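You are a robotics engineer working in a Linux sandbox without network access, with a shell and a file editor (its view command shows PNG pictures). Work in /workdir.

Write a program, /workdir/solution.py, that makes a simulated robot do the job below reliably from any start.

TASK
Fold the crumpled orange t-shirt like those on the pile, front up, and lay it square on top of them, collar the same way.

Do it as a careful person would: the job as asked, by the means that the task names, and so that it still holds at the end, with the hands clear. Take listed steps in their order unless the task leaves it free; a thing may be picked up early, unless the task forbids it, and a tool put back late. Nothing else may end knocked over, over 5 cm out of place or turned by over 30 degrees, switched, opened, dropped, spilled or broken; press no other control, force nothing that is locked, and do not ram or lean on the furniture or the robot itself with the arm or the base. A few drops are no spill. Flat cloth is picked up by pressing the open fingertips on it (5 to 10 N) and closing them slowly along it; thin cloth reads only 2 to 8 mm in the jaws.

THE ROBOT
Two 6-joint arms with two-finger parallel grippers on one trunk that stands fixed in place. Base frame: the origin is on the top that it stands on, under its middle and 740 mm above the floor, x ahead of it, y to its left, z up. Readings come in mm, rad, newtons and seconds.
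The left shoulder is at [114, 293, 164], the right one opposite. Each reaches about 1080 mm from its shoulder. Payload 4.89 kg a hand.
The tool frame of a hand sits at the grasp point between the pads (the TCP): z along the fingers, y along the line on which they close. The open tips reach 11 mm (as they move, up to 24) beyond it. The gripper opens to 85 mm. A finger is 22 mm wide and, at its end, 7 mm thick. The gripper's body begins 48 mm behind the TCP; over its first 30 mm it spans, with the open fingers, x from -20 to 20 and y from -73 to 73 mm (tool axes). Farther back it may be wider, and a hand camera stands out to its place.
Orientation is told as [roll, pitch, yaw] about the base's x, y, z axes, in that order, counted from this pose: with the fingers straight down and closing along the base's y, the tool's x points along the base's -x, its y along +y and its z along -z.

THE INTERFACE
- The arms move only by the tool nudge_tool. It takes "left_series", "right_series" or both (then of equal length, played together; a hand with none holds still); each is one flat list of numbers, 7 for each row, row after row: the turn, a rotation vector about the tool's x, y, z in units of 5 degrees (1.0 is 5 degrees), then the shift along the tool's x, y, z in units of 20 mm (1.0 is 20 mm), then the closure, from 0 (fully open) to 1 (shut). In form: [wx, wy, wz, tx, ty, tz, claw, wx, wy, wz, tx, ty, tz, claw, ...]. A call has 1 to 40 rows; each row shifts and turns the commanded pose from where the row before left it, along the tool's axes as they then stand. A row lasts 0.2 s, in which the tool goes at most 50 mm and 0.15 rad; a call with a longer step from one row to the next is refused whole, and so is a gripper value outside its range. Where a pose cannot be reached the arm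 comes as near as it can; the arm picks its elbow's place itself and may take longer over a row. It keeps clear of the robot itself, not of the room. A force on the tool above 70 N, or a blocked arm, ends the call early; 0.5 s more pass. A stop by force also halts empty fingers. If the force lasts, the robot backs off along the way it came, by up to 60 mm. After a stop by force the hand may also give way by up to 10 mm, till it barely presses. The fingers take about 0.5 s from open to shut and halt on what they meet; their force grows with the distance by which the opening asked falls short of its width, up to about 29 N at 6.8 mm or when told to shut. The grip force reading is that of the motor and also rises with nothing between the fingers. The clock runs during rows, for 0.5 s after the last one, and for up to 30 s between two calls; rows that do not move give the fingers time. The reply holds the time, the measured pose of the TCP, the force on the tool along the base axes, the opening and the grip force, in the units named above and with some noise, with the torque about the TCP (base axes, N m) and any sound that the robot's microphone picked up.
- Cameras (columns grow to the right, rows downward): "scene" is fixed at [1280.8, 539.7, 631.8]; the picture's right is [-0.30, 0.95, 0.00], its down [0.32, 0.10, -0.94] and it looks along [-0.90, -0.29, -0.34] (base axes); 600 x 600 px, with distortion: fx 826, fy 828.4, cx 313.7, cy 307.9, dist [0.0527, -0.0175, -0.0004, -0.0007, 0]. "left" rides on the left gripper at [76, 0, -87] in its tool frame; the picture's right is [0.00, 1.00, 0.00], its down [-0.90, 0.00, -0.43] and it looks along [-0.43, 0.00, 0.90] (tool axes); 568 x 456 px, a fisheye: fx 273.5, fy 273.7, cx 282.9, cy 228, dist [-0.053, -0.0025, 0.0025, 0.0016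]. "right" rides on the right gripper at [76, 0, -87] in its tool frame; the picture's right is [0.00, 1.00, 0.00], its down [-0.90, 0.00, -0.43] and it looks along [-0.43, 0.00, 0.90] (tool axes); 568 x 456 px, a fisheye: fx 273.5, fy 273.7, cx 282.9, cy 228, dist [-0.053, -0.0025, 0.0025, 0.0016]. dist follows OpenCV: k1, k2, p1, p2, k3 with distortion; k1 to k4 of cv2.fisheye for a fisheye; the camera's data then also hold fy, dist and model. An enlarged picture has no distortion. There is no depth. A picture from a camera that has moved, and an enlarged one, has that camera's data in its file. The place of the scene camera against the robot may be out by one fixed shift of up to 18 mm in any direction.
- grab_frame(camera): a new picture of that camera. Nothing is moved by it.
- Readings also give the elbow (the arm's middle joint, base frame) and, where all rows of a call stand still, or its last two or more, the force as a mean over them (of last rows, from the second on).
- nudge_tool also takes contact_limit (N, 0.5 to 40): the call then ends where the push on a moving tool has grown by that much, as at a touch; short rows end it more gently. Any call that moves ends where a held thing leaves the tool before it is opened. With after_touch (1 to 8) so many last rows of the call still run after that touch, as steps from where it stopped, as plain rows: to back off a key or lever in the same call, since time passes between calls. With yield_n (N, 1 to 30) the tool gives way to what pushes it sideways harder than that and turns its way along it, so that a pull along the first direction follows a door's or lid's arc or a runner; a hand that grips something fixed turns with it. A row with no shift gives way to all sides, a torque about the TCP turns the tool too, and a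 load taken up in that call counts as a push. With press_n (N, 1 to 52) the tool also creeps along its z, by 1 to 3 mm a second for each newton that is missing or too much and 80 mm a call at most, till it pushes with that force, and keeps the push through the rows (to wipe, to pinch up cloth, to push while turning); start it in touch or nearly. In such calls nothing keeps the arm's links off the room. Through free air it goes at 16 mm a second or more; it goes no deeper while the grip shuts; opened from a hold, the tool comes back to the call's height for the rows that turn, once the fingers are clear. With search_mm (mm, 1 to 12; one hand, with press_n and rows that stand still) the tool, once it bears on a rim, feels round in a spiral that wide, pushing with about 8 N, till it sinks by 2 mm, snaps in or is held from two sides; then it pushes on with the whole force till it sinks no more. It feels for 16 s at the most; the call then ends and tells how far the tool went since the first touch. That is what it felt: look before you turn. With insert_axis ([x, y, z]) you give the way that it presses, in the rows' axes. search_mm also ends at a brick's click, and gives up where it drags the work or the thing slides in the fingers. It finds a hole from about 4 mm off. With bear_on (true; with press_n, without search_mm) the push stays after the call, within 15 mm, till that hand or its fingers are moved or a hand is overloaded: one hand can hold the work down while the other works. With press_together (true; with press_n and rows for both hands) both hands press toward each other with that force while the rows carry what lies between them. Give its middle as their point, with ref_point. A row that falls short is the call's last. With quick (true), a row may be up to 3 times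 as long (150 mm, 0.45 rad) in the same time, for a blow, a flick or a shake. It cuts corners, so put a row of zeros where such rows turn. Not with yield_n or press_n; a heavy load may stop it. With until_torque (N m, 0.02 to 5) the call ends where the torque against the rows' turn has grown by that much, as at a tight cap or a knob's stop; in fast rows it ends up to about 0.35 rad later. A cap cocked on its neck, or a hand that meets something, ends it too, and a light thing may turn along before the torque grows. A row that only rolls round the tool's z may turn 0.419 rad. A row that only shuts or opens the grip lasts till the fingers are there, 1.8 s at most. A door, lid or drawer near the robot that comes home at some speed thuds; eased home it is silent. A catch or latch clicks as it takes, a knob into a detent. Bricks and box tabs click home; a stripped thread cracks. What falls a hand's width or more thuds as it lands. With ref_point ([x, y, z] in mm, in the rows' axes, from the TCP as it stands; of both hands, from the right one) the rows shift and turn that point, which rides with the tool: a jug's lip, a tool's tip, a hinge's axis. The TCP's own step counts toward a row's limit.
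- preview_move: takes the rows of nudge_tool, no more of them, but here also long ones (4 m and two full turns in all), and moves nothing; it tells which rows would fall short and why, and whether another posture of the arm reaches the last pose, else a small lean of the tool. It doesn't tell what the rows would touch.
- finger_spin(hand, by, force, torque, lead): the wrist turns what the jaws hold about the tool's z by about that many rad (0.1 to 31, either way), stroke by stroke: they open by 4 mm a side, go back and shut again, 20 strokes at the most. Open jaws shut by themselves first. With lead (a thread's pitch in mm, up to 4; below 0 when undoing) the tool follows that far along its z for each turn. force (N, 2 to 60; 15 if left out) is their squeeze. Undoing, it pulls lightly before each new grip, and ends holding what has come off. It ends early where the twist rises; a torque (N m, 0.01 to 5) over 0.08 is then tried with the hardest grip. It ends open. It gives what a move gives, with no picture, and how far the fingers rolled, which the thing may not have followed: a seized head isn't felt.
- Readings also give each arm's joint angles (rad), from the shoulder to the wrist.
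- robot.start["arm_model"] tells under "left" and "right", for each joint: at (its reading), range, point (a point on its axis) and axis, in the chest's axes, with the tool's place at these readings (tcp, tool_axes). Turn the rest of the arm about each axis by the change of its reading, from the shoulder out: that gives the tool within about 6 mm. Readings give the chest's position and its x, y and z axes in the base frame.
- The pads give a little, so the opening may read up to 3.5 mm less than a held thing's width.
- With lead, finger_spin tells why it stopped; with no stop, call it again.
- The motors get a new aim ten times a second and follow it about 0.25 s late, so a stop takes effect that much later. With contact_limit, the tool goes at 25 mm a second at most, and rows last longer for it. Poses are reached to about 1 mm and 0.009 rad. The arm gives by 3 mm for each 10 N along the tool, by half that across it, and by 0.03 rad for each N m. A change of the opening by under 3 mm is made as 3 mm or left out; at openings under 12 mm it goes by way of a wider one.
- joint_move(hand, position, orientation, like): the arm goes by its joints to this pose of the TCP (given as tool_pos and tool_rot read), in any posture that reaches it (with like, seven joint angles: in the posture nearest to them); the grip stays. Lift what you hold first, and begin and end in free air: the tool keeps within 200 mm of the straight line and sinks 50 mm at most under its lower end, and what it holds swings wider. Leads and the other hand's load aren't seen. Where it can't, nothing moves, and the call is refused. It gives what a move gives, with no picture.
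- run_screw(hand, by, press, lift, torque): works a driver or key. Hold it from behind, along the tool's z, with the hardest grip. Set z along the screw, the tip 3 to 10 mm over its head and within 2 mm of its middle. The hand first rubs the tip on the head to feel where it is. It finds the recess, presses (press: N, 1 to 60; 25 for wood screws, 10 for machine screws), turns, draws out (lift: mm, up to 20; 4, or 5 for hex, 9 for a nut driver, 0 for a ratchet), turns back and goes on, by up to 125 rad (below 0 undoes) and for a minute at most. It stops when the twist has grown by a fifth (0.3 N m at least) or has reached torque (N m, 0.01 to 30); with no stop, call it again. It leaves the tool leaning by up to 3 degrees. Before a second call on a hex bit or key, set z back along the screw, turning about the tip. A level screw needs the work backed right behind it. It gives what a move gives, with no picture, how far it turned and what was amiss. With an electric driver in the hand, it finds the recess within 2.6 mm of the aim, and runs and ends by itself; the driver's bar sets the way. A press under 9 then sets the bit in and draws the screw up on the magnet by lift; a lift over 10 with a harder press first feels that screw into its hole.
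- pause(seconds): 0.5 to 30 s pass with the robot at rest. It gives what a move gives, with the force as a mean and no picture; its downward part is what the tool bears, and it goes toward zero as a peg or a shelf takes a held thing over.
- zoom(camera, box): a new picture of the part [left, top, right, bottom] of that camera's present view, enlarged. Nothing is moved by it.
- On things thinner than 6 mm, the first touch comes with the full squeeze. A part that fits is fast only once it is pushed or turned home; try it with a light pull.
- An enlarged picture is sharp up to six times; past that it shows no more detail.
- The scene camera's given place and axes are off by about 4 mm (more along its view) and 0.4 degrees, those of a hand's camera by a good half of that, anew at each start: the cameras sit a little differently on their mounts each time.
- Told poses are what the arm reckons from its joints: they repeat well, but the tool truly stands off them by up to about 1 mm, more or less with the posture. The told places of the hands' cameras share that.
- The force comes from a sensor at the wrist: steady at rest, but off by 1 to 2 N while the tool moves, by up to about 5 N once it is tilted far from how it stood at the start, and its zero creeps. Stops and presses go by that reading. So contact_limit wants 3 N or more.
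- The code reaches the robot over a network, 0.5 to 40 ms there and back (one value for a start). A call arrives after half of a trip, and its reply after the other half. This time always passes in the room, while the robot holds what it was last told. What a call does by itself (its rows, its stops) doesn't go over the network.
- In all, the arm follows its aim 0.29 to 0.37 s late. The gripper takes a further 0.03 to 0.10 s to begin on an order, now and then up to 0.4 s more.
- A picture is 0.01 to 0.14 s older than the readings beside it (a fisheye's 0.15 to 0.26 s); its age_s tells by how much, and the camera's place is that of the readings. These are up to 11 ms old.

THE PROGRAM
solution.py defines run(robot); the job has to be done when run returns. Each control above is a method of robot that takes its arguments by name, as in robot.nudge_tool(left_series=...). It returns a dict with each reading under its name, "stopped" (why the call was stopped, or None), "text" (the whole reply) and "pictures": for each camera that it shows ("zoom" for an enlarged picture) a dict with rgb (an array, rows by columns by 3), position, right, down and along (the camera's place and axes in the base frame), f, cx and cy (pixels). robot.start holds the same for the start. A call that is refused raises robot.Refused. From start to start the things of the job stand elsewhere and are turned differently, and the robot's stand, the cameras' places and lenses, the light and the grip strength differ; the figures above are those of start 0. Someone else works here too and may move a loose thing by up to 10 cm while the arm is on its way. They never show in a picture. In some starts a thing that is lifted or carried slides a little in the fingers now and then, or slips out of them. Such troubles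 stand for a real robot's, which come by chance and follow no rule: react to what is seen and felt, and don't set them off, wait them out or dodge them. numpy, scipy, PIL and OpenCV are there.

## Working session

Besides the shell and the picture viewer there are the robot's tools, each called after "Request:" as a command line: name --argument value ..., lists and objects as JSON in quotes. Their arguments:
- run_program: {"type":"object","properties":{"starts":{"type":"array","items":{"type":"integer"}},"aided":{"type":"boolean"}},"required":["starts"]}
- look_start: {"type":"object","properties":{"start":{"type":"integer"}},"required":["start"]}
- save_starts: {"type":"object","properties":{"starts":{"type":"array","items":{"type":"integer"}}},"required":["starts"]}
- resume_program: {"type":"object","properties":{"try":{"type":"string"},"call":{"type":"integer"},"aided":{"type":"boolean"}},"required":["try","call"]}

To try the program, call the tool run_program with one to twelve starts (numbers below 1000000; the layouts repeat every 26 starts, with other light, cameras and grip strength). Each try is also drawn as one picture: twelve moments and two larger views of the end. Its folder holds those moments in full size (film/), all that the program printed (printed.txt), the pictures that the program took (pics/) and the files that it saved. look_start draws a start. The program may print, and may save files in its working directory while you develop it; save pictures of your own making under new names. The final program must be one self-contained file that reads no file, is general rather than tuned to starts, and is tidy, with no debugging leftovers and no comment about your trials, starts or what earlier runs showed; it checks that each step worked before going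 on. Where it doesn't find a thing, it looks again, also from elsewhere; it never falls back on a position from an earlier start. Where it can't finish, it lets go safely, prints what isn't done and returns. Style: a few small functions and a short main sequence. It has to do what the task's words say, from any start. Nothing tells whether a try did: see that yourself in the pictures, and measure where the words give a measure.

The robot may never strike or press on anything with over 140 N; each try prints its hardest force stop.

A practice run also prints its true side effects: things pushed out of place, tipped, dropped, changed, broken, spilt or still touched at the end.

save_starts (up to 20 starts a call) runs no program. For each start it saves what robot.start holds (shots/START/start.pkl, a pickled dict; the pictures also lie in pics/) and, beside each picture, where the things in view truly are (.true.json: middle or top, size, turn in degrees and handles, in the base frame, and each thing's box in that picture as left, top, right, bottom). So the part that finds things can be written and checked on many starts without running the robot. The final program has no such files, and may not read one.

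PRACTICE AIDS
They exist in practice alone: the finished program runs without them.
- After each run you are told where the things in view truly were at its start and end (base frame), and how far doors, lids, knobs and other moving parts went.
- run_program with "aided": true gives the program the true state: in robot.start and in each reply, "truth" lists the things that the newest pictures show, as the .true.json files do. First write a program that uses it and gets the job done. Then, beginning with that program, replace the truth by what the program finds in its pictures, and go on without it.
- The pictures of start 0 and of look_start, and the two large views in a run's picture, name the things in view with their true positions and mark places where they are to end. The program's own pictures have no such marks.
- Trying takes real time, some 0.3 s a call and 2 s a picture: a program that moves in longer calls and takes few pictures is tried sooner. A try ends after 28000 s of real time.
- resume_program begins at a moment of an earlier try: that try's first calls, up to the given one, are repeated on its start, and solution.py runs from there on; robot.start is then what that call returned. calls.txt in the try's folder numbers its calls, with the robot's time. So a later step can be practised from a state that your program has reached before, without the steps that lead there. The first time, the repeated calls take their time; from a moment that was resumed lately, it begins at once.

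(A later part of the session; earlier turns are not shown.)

View /workdir/view/m_scene0.png

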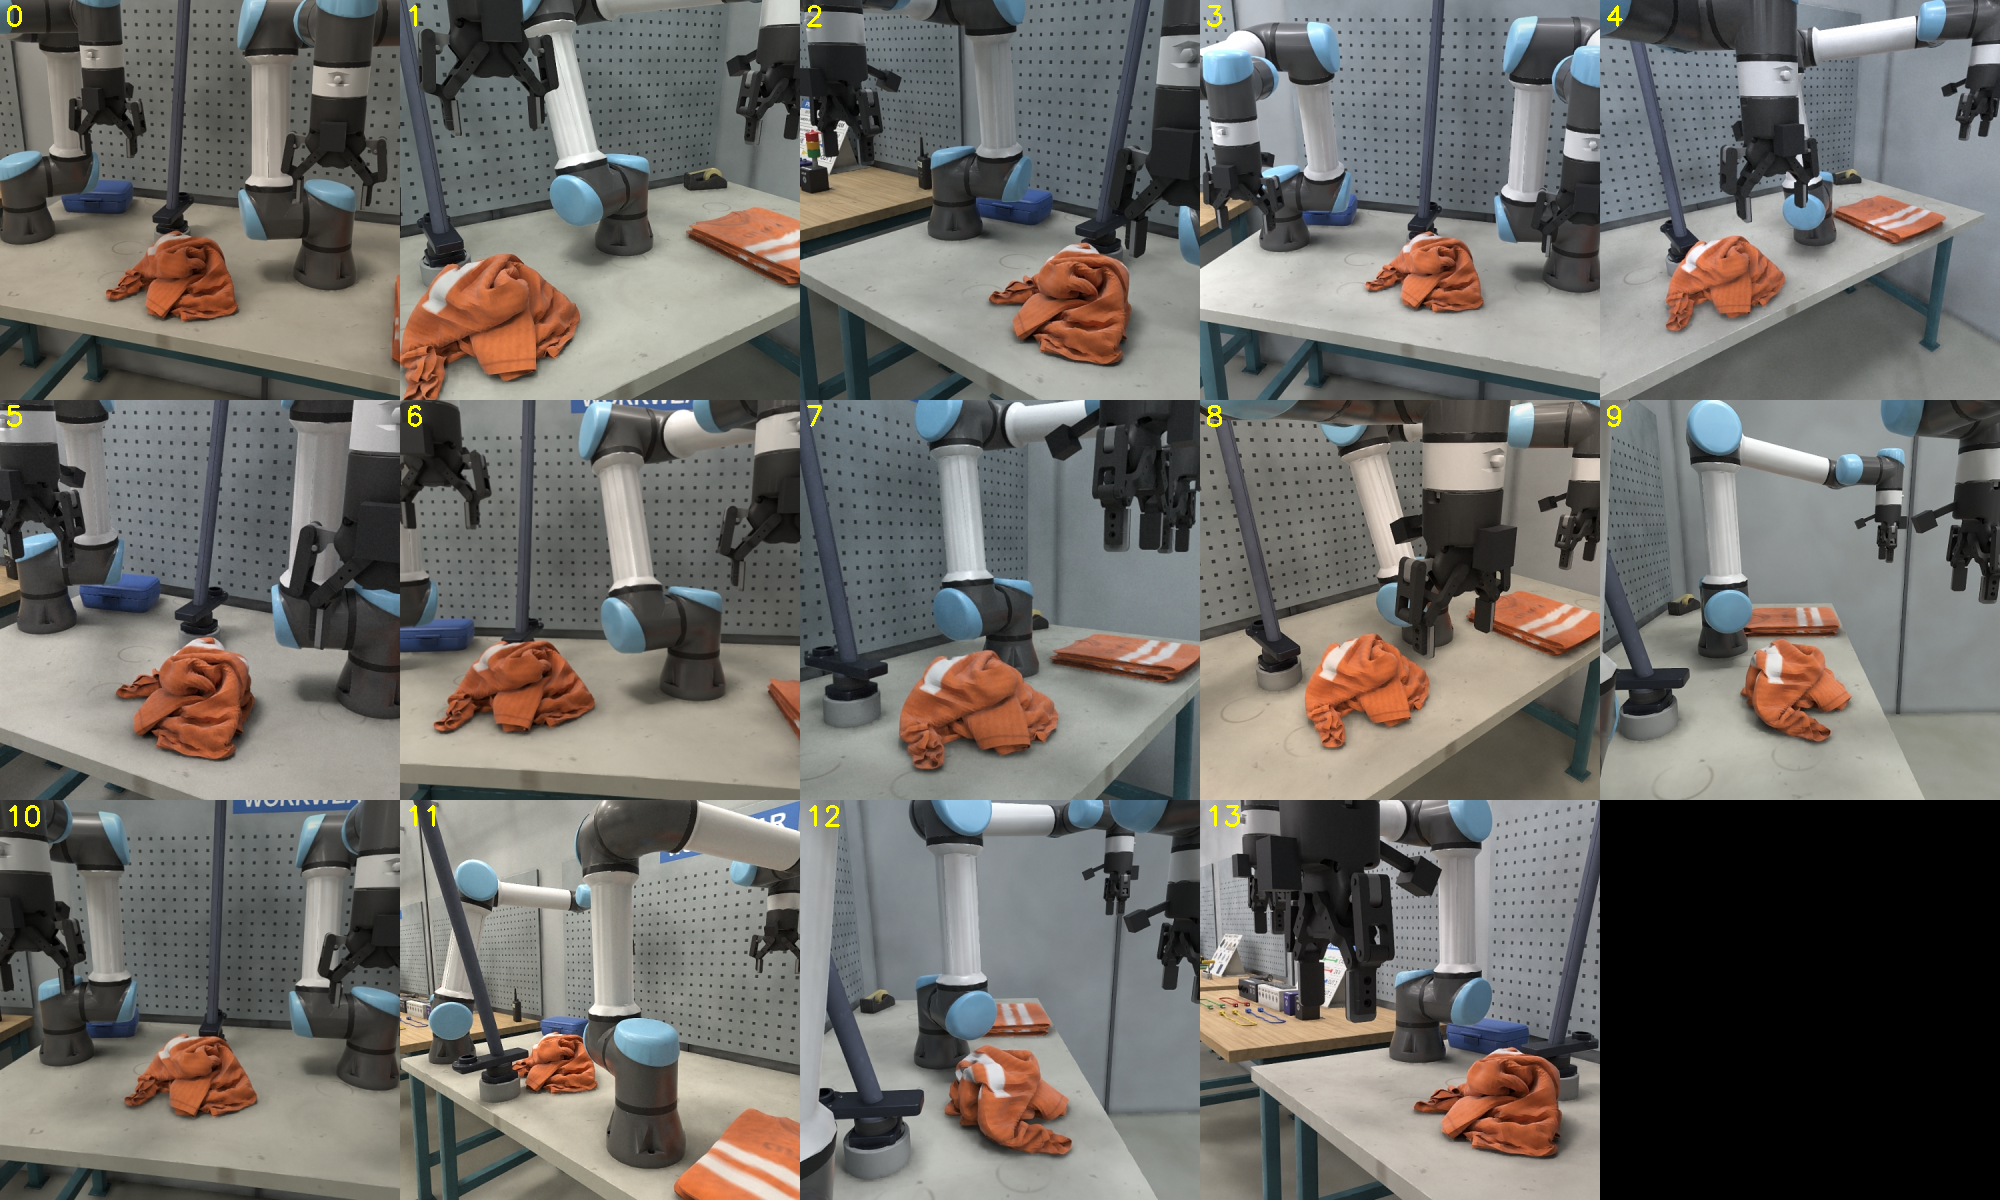

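View /workdir/view/m_scene1.png

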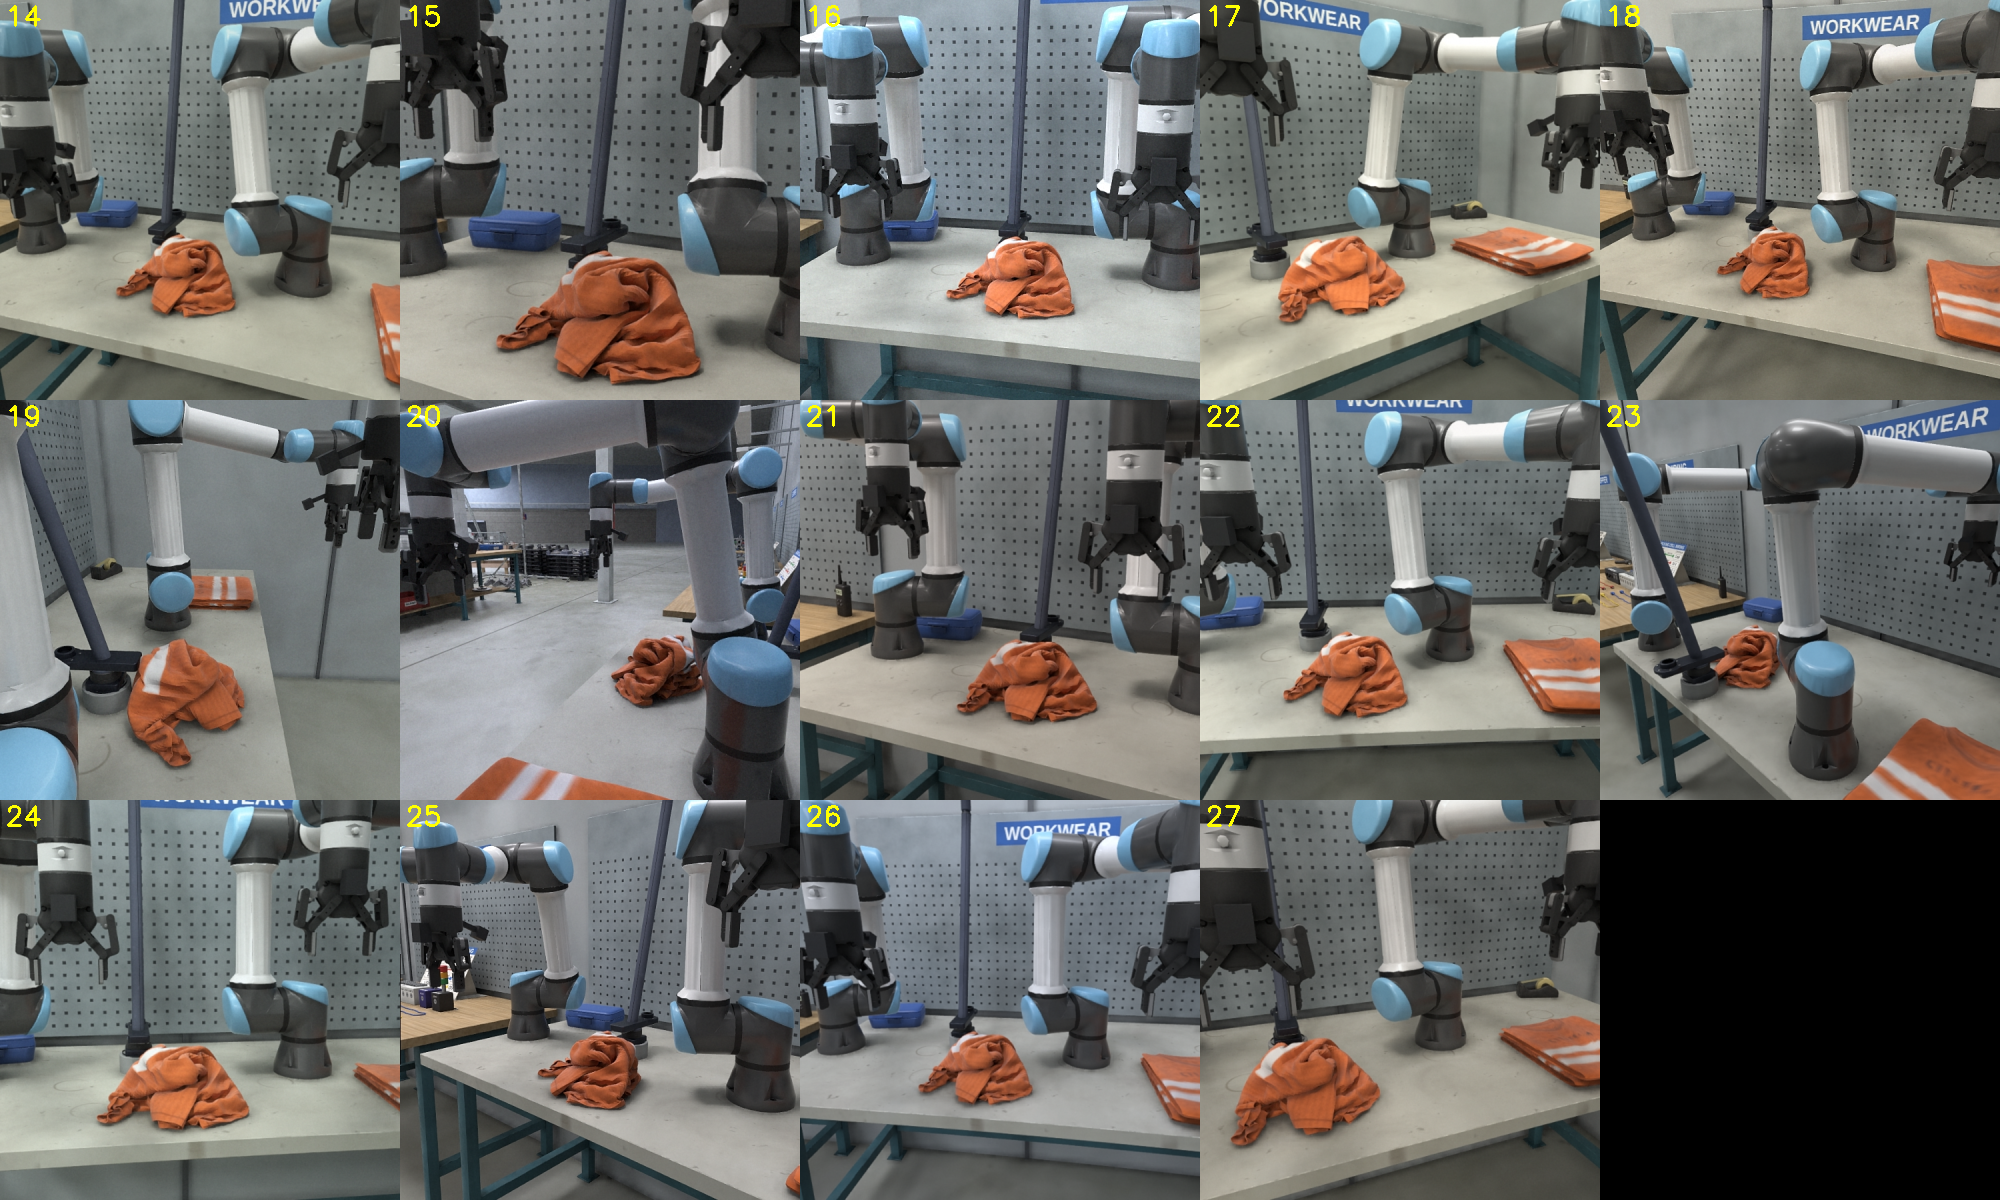

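View /workdir/view/m_left0.png

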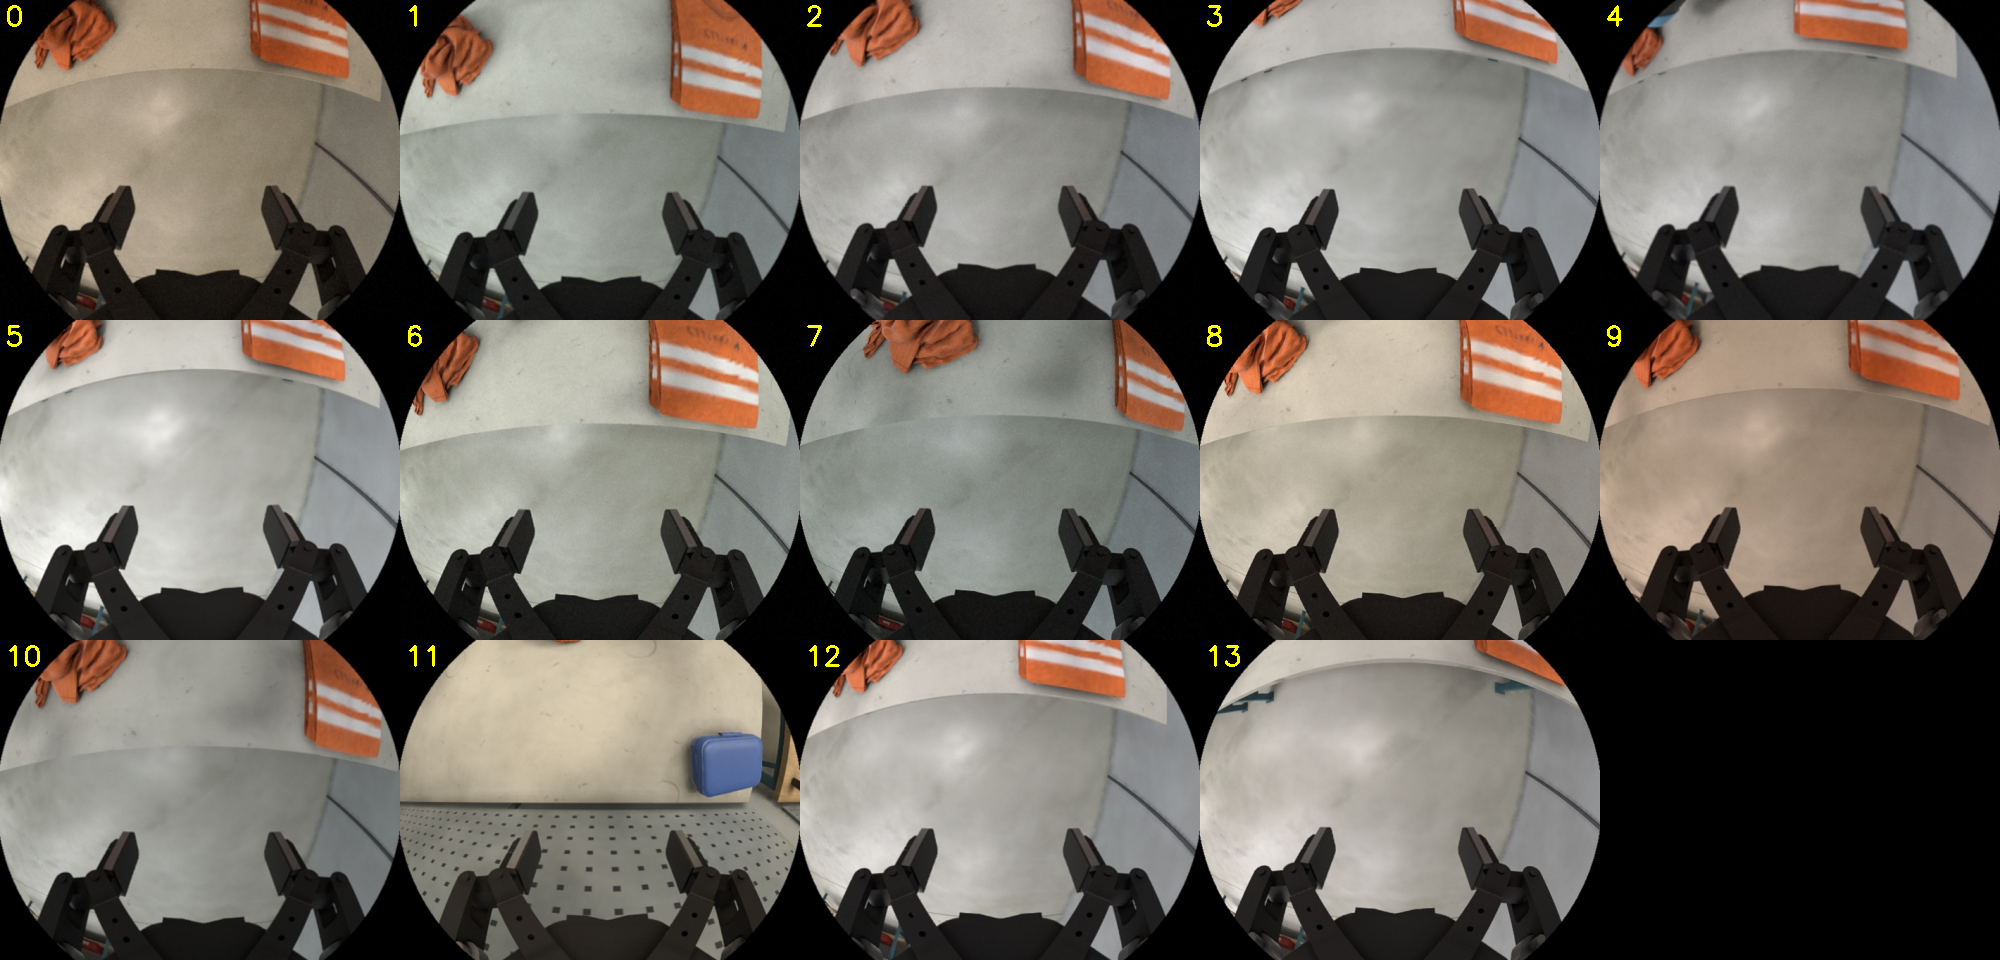

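View /workdir/view/m_right0.png

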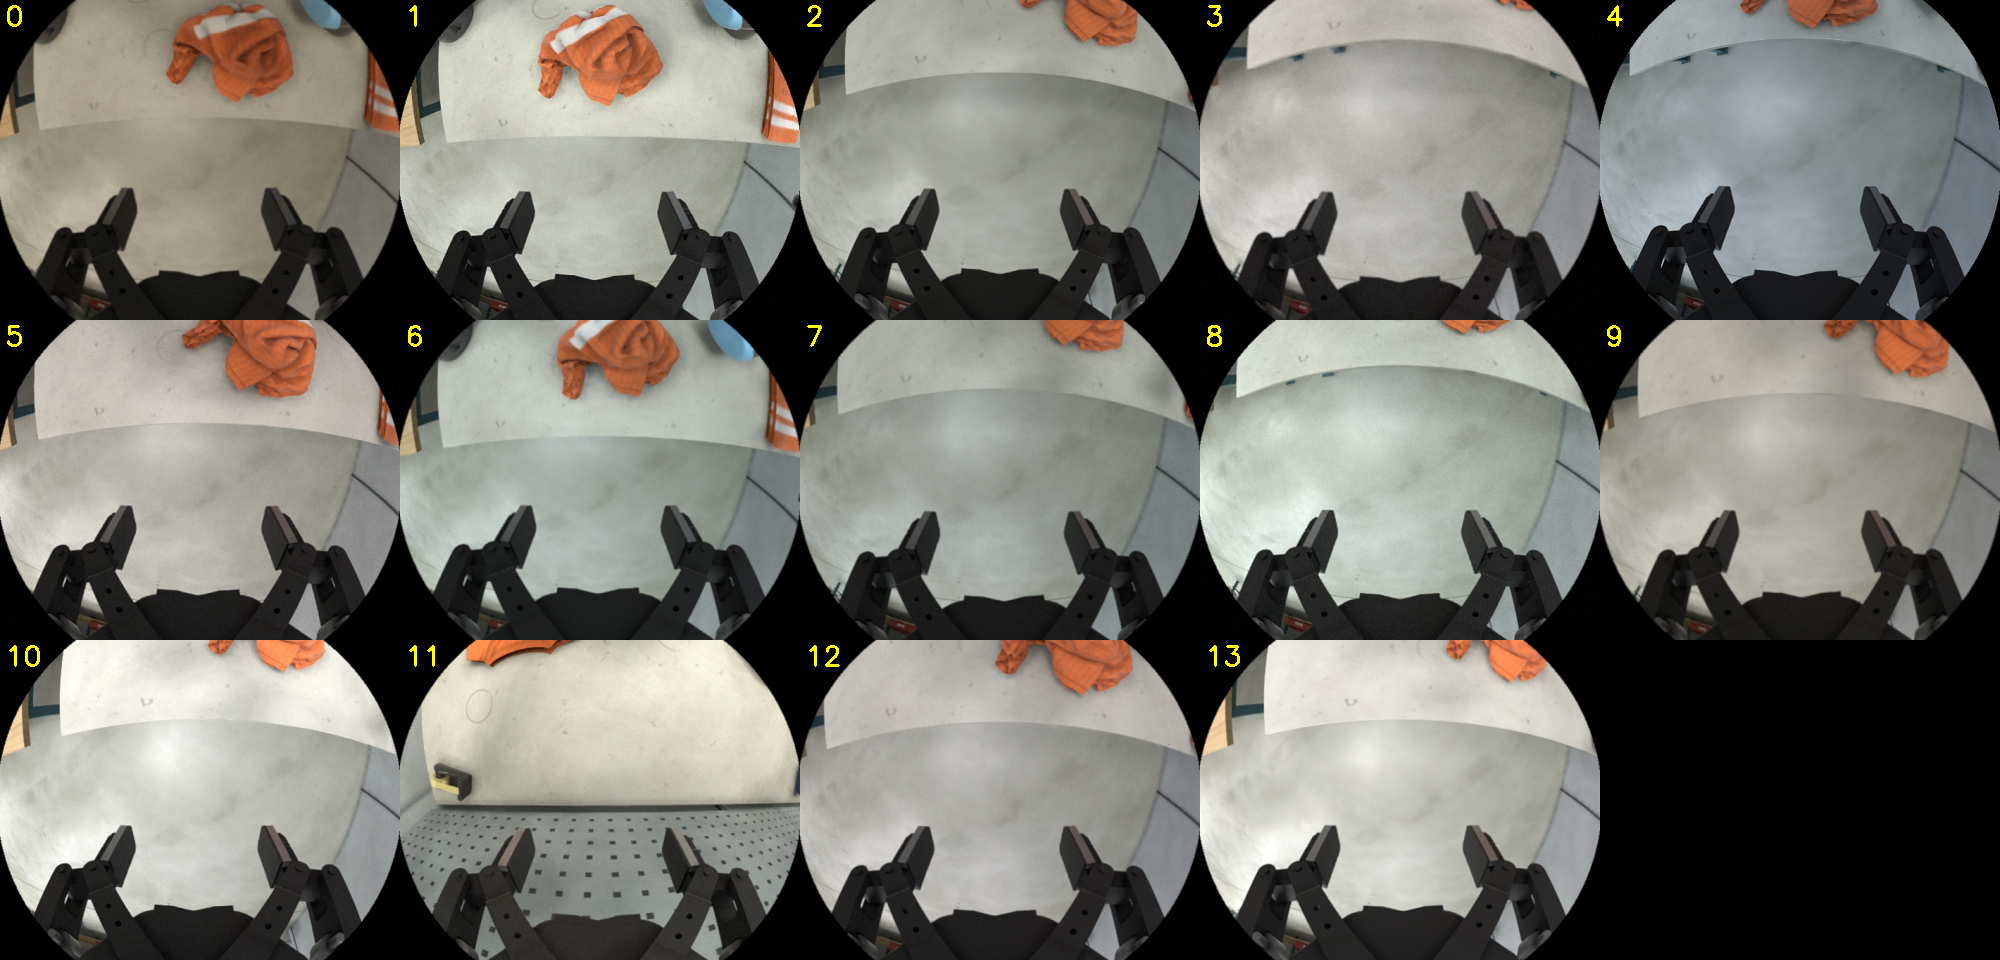

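```bash
cd /workdir && python3 -c "
import pickle,json,numpy as np
for s in range(28):
    d=pickle.load(open(f'shots/{s}/start.pkl','rb'))
    th={}
    for c in ['scene','left','right']:
        for t in json.load(open(f'shots/{s}/pics/000_{c}.true.json'))['things']:
            th[t['name']]=t
    t=th.get('orange t-shirt')
    oc=np.array(t['own_corners']); v=oc[3]-oc[2]
    print(s,'cam',d['pictures']['scene']['position'].round(),d['pictures']['scene']['f'],'c',t['centre'],'ang',round(np.degrees(np.arctan2(v[1],v[0]))),round(np.linalg.norm(v)),t['top_z'],'L',d['arm_model']['left']['point'][0],d['chest position'],list(th))
    if s in(1,11): print(th)
"
```

```text
0 cam [1281.  540.  632.] 826.0 c [235.0, 122.0, 41.0] ang -65 206 125.0 L [60.0, 420.0, 0.0] [-0.0, 0.0, 164.1] ['orange t-shirt']
1 cam [ 862. -131.  448.] 618.1 c [245.0, 20.0, 41.0] ang -56 206 125.0 L [60.0, 420.0, 0.0] [-0.0, 0.0, 164.0] ['orange t-shirt']
{'orange t-shirt': {'name': 'orange t-shirt', 'centre': [245.0, 20.0, 41.0], 'corners': [[382.0, 43.0, 12.0], [281.0, 168.0, 11.0], [131.0, 8.0, 2.0], [338.0, -129.0, 10.0]], 'top_z': 125.0, 'own_corners': [[281.0, 12.0, 2.0], [353.0, 74.0, 2.0], [227.0, 77.0, 1.0], [342.0, -94.0, 1.0]], 'lies_open': 0.14, 'neck': [236.0, 26.0, 3.0], 'box': [188, 11, 381, 154]}}
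2 cam [936. 542. 466.] 745.9 c [240.0, 94.0, 41.0] ang -77 205 125.0 L [60.0, 420.0, 0.0] [0.1, 0.2, 163.9] ['orange t-shirt']
3 cam [1404.  394.  663.] 807.0 c [200.0, 87.0, 41.0] ang -71 205 125.0 L [60.0, 420.0, 0.0] [-0.0, 0.1, 163.8] ['orange t-shirt']
4 cam [ 854. -216.  508.] 481.5 c [155.0, 52.0, 41.0] ang -67 206 125.0 L [60.0, 420.0, 0.0] [-0.0, -0.0, 163.9] ['orange t-shirt']
5 cam [1019.  536.  538.] 781.9 c [260.0, 139.0, 41.0] ang -89 206 126.0 L [60.0, 420.0, 0.0] [-0.1, -0.0, 163.8] ['orange t-shirt']
6 cam [971. 328. 371.] 608.5 c [183.0, 59.0, 41.0] ang -44 206 125.0 L [60.0, 420.0, 0.0] [0.1, 0.0, 164.1] ['orange t-shirt', 'folded orange t-shirt']
7 cam [ 725. -526.  334.] 712.1 c [218.0, 92.0, 41.0] ang -80 205 126.0 L [60.0, 420.0, 0.0] [-0.0, 0.1, 164.2] ['orange t-shirt']
8 cam [ 822. -308.  531.] 606.9 c [185.0, 113.0, 41.0] ang -60 206 126.0 L [60.0, 420.0, 0.0] [0.0, -0.1, 164.0] ['orange t-shirt', 'folded orange t-shirt']
9 cam [ 271. -646.  400.] 540.2 c [267.0, 93.0, 41.0] ang -73 206 125.0 L [60.0, 420.0, 0.0] [-0.3, -0.1, 164.1] ['orange t-shirt']
10 cam [1030.  145.  460.] 567.3 c [196.0, -7.0, 41.0] ang -58 205 125.0 L [60.0, 420.0, 0.0] [0.0, 0.1, 164.0] ['orange t-shirt']
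11 cam [-434. -781.  365.] 501.9 c [187.0, -9.0, 41.0] ang 138 205 126.0 L [60.0, 420.0, 0.0] [-0.0, -0.0, 163.9] ['orange t-shirt', 'lunch box lid', 'lunch box']
{'orange t-shirt': {'name': 'orange t-shirt', 'centre': [187.0, -9.0, 41.0], 'corners': [[59.0, -65.0, 12.0], [188.0, -160.0, 11.0], [297.0, 13.0, 10.0], [135.0, 125.0, 19.0]], 'top_z': 126.0, 'own_corners': [[149.0, -10.0, 2.0], [96.0, -87.0, 2.0], [218.0, -59.0, 1.0], [65.0, 78.0, 1.0]], 'lies_open': 0.14, 'neck': [197.0, -11.0, 3.0], 'box': [450, -28, 547, 82]}, 'lunch box lid': {'name': 'lunch box lid', 'centre': [552.0, 390.0, 67.0], 'handles': [[484.0, 375.0, 51.0]], 'moves': 'turns', 'axis': [-0.21, 0.98, 0.0], 'pivot': [624.0, 405.0, 45.0], 'now': -0.0, 'shut_open': [0.0, 105.0], 'box': [568, 200, 574, 226]}, 'lunch box': {'name': 'lunch box', 'centre': [555.0, 390.0, 22.0], 'size': [210.0, 138.0, 43.0], 'yaw': -78.0, 'tilt': 0, 'foot_top_z': [0.0, 43.0], 'box': [558, 171, 574, 226]}}
12 cam [ 182. -571.  411.] 577.0 c [208.0, 132.0, 41.0] ang -59 206 126.0 L [60.0, 420.0, 0.0] [-0.2, -0.0, 164.0] ['orange t-shirt']
13 cam [850. 776. 364.] 826.0 c [199.0, 74.0, 41.0] ang -60 206 125.0 L [60.0, 420.0, 0.0] [-0.1, -0.2, 164.0] ['orange t-shirt']
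14 cam [977. 456. 490.] 544.4 c [178.0, 135.0, 41.0] ang -65 206 125.0 L [60.0, 420.0, 0.0] [-0.0, -0.0, 163.9] ['orange t-shirt', 'folded orange t-shirt']
15 cam [884. 515. 374.] 826.0 c [186.0, 147.0, 41.0] ang -58 206 126.0 L [60.0, 420.0, 0.0] [-0.1, 0.0, 163.8] ['orange t-shirt']
16 cam [1425.  304.  522.] 826.0 c [232.0, 70.0, 41.0] ang -75 206 125.0 L [60.0, 420.0, 0.0] [0.0, 0.0, 163.9] ['orange t-shirt']
17 cam [1058. -303.  394.] 603.5 c [225.0, 95.0, 41.0] ang -68 205 126.0 L [60.0, 420.0, 0.0] [0.1, 0.0, 164.0] ['orange t-shirt']
18 cam [1007.  453.  540.] 472.5 c [210.0, 135.0, 41.0] ang -78 206 125.0 L [60.0, 420.0, 0.0] [0.0, -0.0, 164.1] ['orange t-shirt', 'folded orange t-shirt']
19 cam [ 258. -644.  494.] 549.5 c [158.0, -2.0, 41.0] ang -87 205 125.0 L [60.0, 420.0, 0.0] [-0.0, -0.0, 163.9] ['orange t-shirt']
20 cam [ 77. 948. 423.] 505.4 c [269.0, 92.0, 41.0] ang -48 205 125.0 L [60.0, 420.0, 0.0] [0.0, -0.2, 164.0] ['orange t-shirt']
21 cam [1280.  546.  502.] 826.0 c [203.0, 68.0, 41.0] ang -42 205 126.0 L [60.0, 420.0, 0.0] [0.0, 0.4, 164.1] ['orange t-shirt']
22 cam [1007.  246.  513.] 517.7 c [234.0, 149.0, 41.0] ang -77 205 125.0 L [60.0, 420.0, 0.0] [0.1, 0.2, 164.0] ['orange t-shirt', 'folded orange t-shirt']
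23 cam [-379. -807.  515.] 489.0 c [189.0, 17.0, 41.0] ang 117 205 125.0 L [60.0, 420.0, 0.0] [0.1, 0.1, 163.9] ['orange t-shirt', 'lunch box lid']
24 cam [1406.  -22.  416.] 826.0 c [285.0, 78.0, 41.0] ang -68 206 126.0 L [60.0, 420.0, 0.0] [-0.1, 0.2, 164.1] ['orange t-shirt']
25 cam [988. 751. 413.] 631.6 c [242.0, 87.0, 41.0] ang -76 205 125.0 L [60.0, 420.0, 0.0] [0.0, -0.1, 164.1] ['orange t-shirt']
26 cam [1064.  320.  469.] 497.1 c [235.0, 122.0, 41.0] ang -65 206 125.0 L [60.0, 420.0, 0.0] [-0.2, 0.1, 164.0] ['orange t-shirt']
27 cam [1027.  -29.  476.] 590.6 c [245.0, 21.0, 41.0] ang -56 206 125.0 L [60.0, 420.0, 0.0] [-0.1, -0.0, 164.1] ['orange t-shirt']
```

Request:
look_start --start 11

```text
time: 0.0
left_tool_pos: [556.3, 77.3, 328.7]
left_tool_rot: [-0.002, -0.002, 0.0]
left_contact_force: [0.0, 0.0, 0.0]
left_wrist_torque: [0.0, 0.0, 0.0]
left_width: 85.3
left_grasp_force: 0.1
left_joint angles: [0.38, 0.227, 0.0, 1.363, 1.592, 1.571, 0.38]
left_elbow: [146.0, 378.0, 577.9]
right_tool_pos: [550.8, -496.0, 321.6]
right_tool_rot: [0.0, 0.0, 0.0]
right_contact_force: [0.0, 0.0, 0.0]
right_wrist_torque: [0.0, 0.0, 0.0]
right_width: 85.3
right_grasp_force: 0.1
right_joint angles: [-0.428, -0.031, 0.0, 1.667, 1.635, 1.571, -0.426]
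right_elbow: [51.1, -408.0, 589.0]
chest position: [-0.0, -0.0, 163.9]
chest axes: [[1.0, 0.0004, 0.0], [-0.0004, 1.0, 0.0], [0.0, 0.0, 1.0]]
pictures: runs/003_start11/pics/000_scene.png, runs/003_start11/pics/000_right.png, runs/003_start11/pics/000_left.png
```

```bash
cd /workdir && python3 -c "
import cv2,numpy as np,json
r=[]
for p in ['runs/003_start11/pics','shots/23/pics']:
    ims=[cv2.imread(f'{p}/000_{c}.png') for c in ['scene','left','right']]
    ims=[np.pad(i,((0,600-i.shape[0]),(0,0),(0,0))) for i in ims]
    r.append(np.hstack(ims))
cv2.imwrite('view/a.png',np.vstack(r))
for s in [6,8,14,18,22]:
    for c in ['scene','left','right']:
        for t in json.load(open(f'shots/{s}/pics/000_{c}.true.json'))['things']:
            if 'folded' in t['name']: print(s,c,t)
"
```

```text
6 scene {'name': 'folded orange t-shirt', 'centre': [212.0, 724.0, 29.0], 'size': [286.0, 372.0, 20.0], 'yaw': 91.0, 'tilt': 0, 'foot_top_z': [20.0, 39.0], 'box': [554, 418, 628, 517]}
6 scene {'name': 'folded orange t-shirt', 'centre': [194.0, 719.0, 9.0], 'size': [286.0, 372.0, 20.0], 'yaw': 89.0, 'tilt': 0, 'foot_top_z': [-4.0, 22.0], 'box': [550, 428, 629, 549]}
6 left {'name': 'folded orange t-shirt', 'centre': [212.0, 724.0, 29.0], 'size': [286.0, 372.0, 20.0], 'yaw': 91.0, 'tilt': 0, 'foot_top_z': [20.0, 39.0], 'box': [328, -61, 564, 177]}
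6 left {'name': 'folded orange t-shirt', 'centre': [194.0, 719.0, 9.0], 'size': [286.0, 372.0, 20.0], 'yaw': 89.0, 'tilt': 0, 'foot_top_z': [-4.0, 22.0], 'box': [321, -61, 409, 132]}
6 right {'name': 'folded orange t-shirt', 'centre': [212.0, 724.0, 29.0], 'size': [286.0, 372.0, 20.0], 'yaw': 91.0, 'tilt': 0, 'foot_top_z': [20.0, 39.0], 'box': [478, 19, 572, 192]}
6 right {'name': 'folded orange t-shirt', 'centre': [194.0, 719.0, 9.0], 'size': [286.0, 372.0, 20.0], 'yaw': 89.0, 'tilt': 0, 'foot_top_z': [-4.0, 22.0], 'box': [468, 11, 572, 187]}
8 scene {'name': 'folded orange t-shirt', 'centre': [211.0, 724.0, 29.0], 'size': [286.0, 372.0, 20.0], 'yaw': 91.0, 'tilt': 0, 'foot_top_z': [20.0, 39.0], 'box': [404, 286, 618, 374]}
8 left {'name': 'folded orange t-shirt', 'centre': [211.0, 724.0, 29.0], 'size': [286.0, 372.0, 20.0], 'yaw': 91.0, 'tilt': 0, 'foot_top_z': [20.0, 39.0], 'box': [338, -59, 567, 172]}
8 right {'name': 'folded orange t-shirt', 'centre': [211.0, 724.0, 29.0], 'size': [286.0, 372.0, 20.0], 'yaw': 91.0, 'tilt': 0, 'foot_top_z': [20.0, 39.0], 'box': [541, 82, 561, 124]}
14 scene {'name': 'folded orange t-shirt', 'centre': [212.0, 724.0, 29.0], 'size': [286.0, 372.0, 20.0], 'yaw': 91.0, 'tilt': 0, 'foot_top_z': [20.0, 39.0], 'box': [557, 425, 630, 576]}
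14 scene {'name': 'folded orange t-shirt', 'centre': [194.0, 719.0, 9.0], 'size': [286.0, 372.0, 20.0], 'yaw': 89.0, 'tilt': 0, 'foot_top_z': [-4.0, 22.0], 'box': [555, 432, 630, 587]}
14 left {'name': 'folded orange t-shirt', 'centre': [212.0, 724.0, 29.0], 'size': [286.0, 372.0, 20.0], 'yaw': 91.0, 'tilt': 0, 'foot_top_z': [20.0, 39.0], 'box': [307, -62, 529, 161]}
14 left {'name': 'folded orange t-shirt', 'centre': [194.0, 719.0, 9.0], 'size': [286.0, 372.0, 20.0], 'yaw': 89.0, 'tilt': 0, 'foot_top_z': [-4.0, 22.0], 'box': [303, -49, 345, 119]}
14 right {'name': 'folded orange t-shirt', 'centre': [212.0, 724.0, 29.0], 'size': [286.0, 372.0, 20.0], 'yaw': 91.0, 'tilt': 0, 'foot_top_z': [20.0, 39.0], 'box': [560, 135, 568, 158]}
14 right {'name': 'folded orange t-shirt', 'centre': [194.0, 719.0, 9.0], 'size': [286.0, 372.0, 20.0], 'yaw': 89.0, 'tilt': 0, 'foot_top_z': [-4.0, 22.0], 'box': [546, 103, 567, 155]}
18 scene {'name': 'folded orange t-shirt', 'centre': [212.0, 724.0, 29.0], 'size': [286.0, 372.0, 20.0], 'yaw': 91.0, 'tilt': 0, 'foot_top_z': [20.0, 39.0], 'box': [491, 389, 631, 526]}
18 scene {'name': 'folded orange t-shirt', 'centre': [194.0, 719.0, 9.0], 'size': [286.0, 372.0, 20.0], 'yaw': 89.0, 'tilt': 0, 'foot_top_z': [-4.0, 22.0], 'box': [490, 394, 631, 536]}
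18 left {'name': 'folded orange t-shirt', 'centre': [212.0, 724.0, 29.0], 'size': [286.0, 372.0, 20.0], 'yaw': 91.0, 'tilt': 0, 'foot_top_z': [20.0, 39.0], 'box': [270, -63, 501, 144]}
18 left {'name': 'folded orange t-shirt', 'centre': [194.0, 719.0, 9.0], 'size': [286.0, 372.0, 20.0], 'yaw': 89.0, 'tilt': 0, 'foot_top_z': [-4.0, 22.0], 'box': [270, -49, 283, 105]}
18 right {'name': 'folded orange t-shirt', 'centre': [212.0, 724.0, 29.0], 'size': [286.0, 372.0, 20.0], 'yaw': 91.0, 'tilt': 0, 'foot_top_z': [20.0, 39.0], 'box': [509, 45, 569, 164]}
18 right {'name': 'folded orange t-shirt', 'centre': [194.0, 719.0, 9.0], 'size': [286.0, 372.0, 20.0], 'yaw': 89.0, 'tilt': 0, 'foot_top_z': [-4.0, 22.0], 'box': [493, 25, 568, 160]}
22 scene {'name': 'folded orange t-shirt', 'centre': [212.0, 724.0, 29.0], 'size': [286.0, 372.0, 20.0], 'yaw': 91.0, 'tilt': 0, 'foot_top_z': [20.0, 39.0], 'box': [457, 355, 629, 464]}
22 scene {'name': 'folded orange t-shirt', 'centre': [194.0, 719.0, 9.0], 'size': [286.0, 372.0, 20.0], 'yaw': 89.0, 'tilt': 0, 'foot_top_z': [-4.0, 22.0], 'box': [453, 367, 629, 472]}
22 left {'name': 'folded orange t-shirt', 'centre': [212.0, 724.0, 29.0], 'size': [286.0, 372.0, 20.0], 'yaw': 91.0, 'tilt': 0, 'foot_top_z': [20.0, 39.0], 'box': [302, -63, 533, 145]}
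22 left {'name': 'folded orange t-shirt', 'centre': [194.0, 719.0, 9.0], 'size': [286.0, 372.0, 20.0], 'yaw': 89.0, 'tilt': 0, 'foot_top_z': [-4.0, 22.0], 'box': [297, -63, 327, 92]}
22 right {'name': 'folded orange t-shirt', 'centre': [212.0, 724.0, 29.0], 'size': [286.0, 372.0, 20.0], 'yaw': 91.0, 'tilt': 0, 'foot_top_z': [20.0, 39.0], 'box': [507, 42, 569, 163]}
22 right {'name': 'folded orange t-shirt', 'centre': [194.0, 719.0, 9.0], 'size': [286.0, 372.0, 20.0], 'yaw': 89.0, 'tilt': 0, 'foot_top_z': [-4.0, 22.0], 'box': [490, 20, 568, 158]}
```

View /workdir/view/a.png

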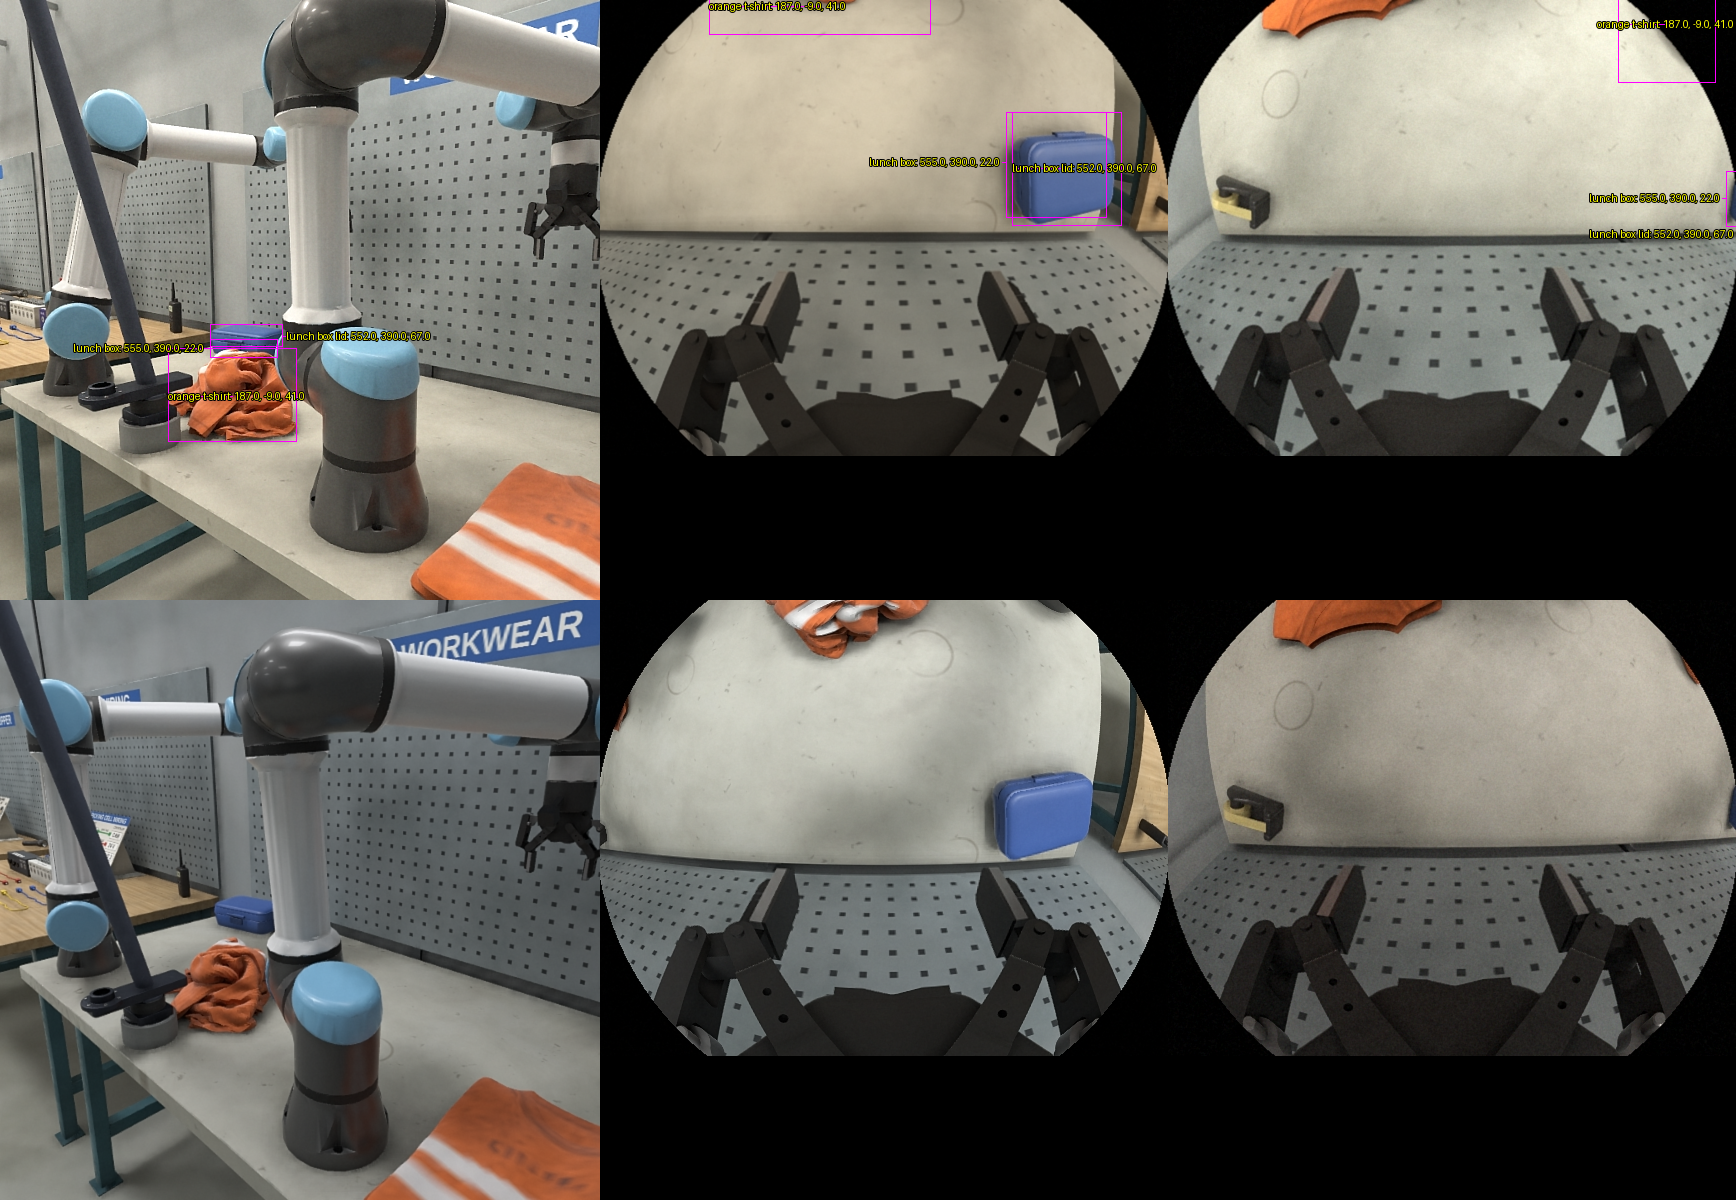

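Request:
save_starts --starts '[37,49,63,75,1000,1001,1002,1003,1004,1005,1006,1007,1008,1009,1010,1011,1012,1013,1014,1015]'

```text
shots/37: start.pkl, pics/000_scene.true.json, pics/000_right.true.json, pics/000_left.true.json
shots/49: start.pkl, pics/000_scene.true.json, pics/000_right.true.json, pics/000_left.true.json
shots/63: start.pkl, pics/000_scene.true.json, pics/000_right.true.json, pics/000_left.true.json
shots/75: start.pkl, pics/000_scene.true.json, pics/000_right.true.json, pics/000_left.true.json
shots/1000: start.pkl, pics/000_scene.true.json, pics/000_right.true.json, pics/000_left.true.json
shots/1001: start.pkl, pics/000_scene.true.json, pics/000_right.true.json, pics/000_left.true.json
shots/1002: start.pkl, pics/000_scene.true.json, pics/000_right.true.json, pics/000_left.true.json
shots/1003: start.pkl, pics/000_scene.true.json, pics/000_right.true.json, pics/000_left.true.json
shots/1004: start.pkl, pics/000_scene.true.json, pics/000_right.true.json, pics/000_left.true.json
shots/1005: start.pkl, pics/000_scene.true.json, pics/000_right.true.json, pics/000_left.true.json
shots/1006: start.pkl, pics/000_scene.true.json, pics/000_right.true.json, pics/000_left.true.json
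shots/1007: start.pkl, pics/000_scene.true.json, pics/000_right.true.json, pics/000_left.true.json
shots/1008: start.pkl, pics/000_scene.true.json, pics/000_right.true.json, pics/000_left.true.json
shots/1009: start.pkl, pics/000_scene.true.json, pics/000_right.true.json, pics/000_left.true.json
shots/1010: start.pkl, pics/000_scene.true.json, pics/000_right.true.json, pics/000_left.true.json
shots/1011: start.pkl, pics/000_scene.true.json, pics/000_right.true.json, pics/000_left.true.json
shots/1012: start.pkl, pics/000_scene.true.json, pics/000_right.true.json, pics/000_left.true.json
shots/1013: start.pkl, pics/000_scene.true.json, pics/000_right.true.json, pics/000_left.true.json
shots/1014: start.pkl, pics/000_scene.true.json, pics/000_right.true.json, pics/000_left.true.json
shots/1015: start.pkl, pics/000_scene.true.json, pics/000_right.true.json, pics/000_left.true.json
```

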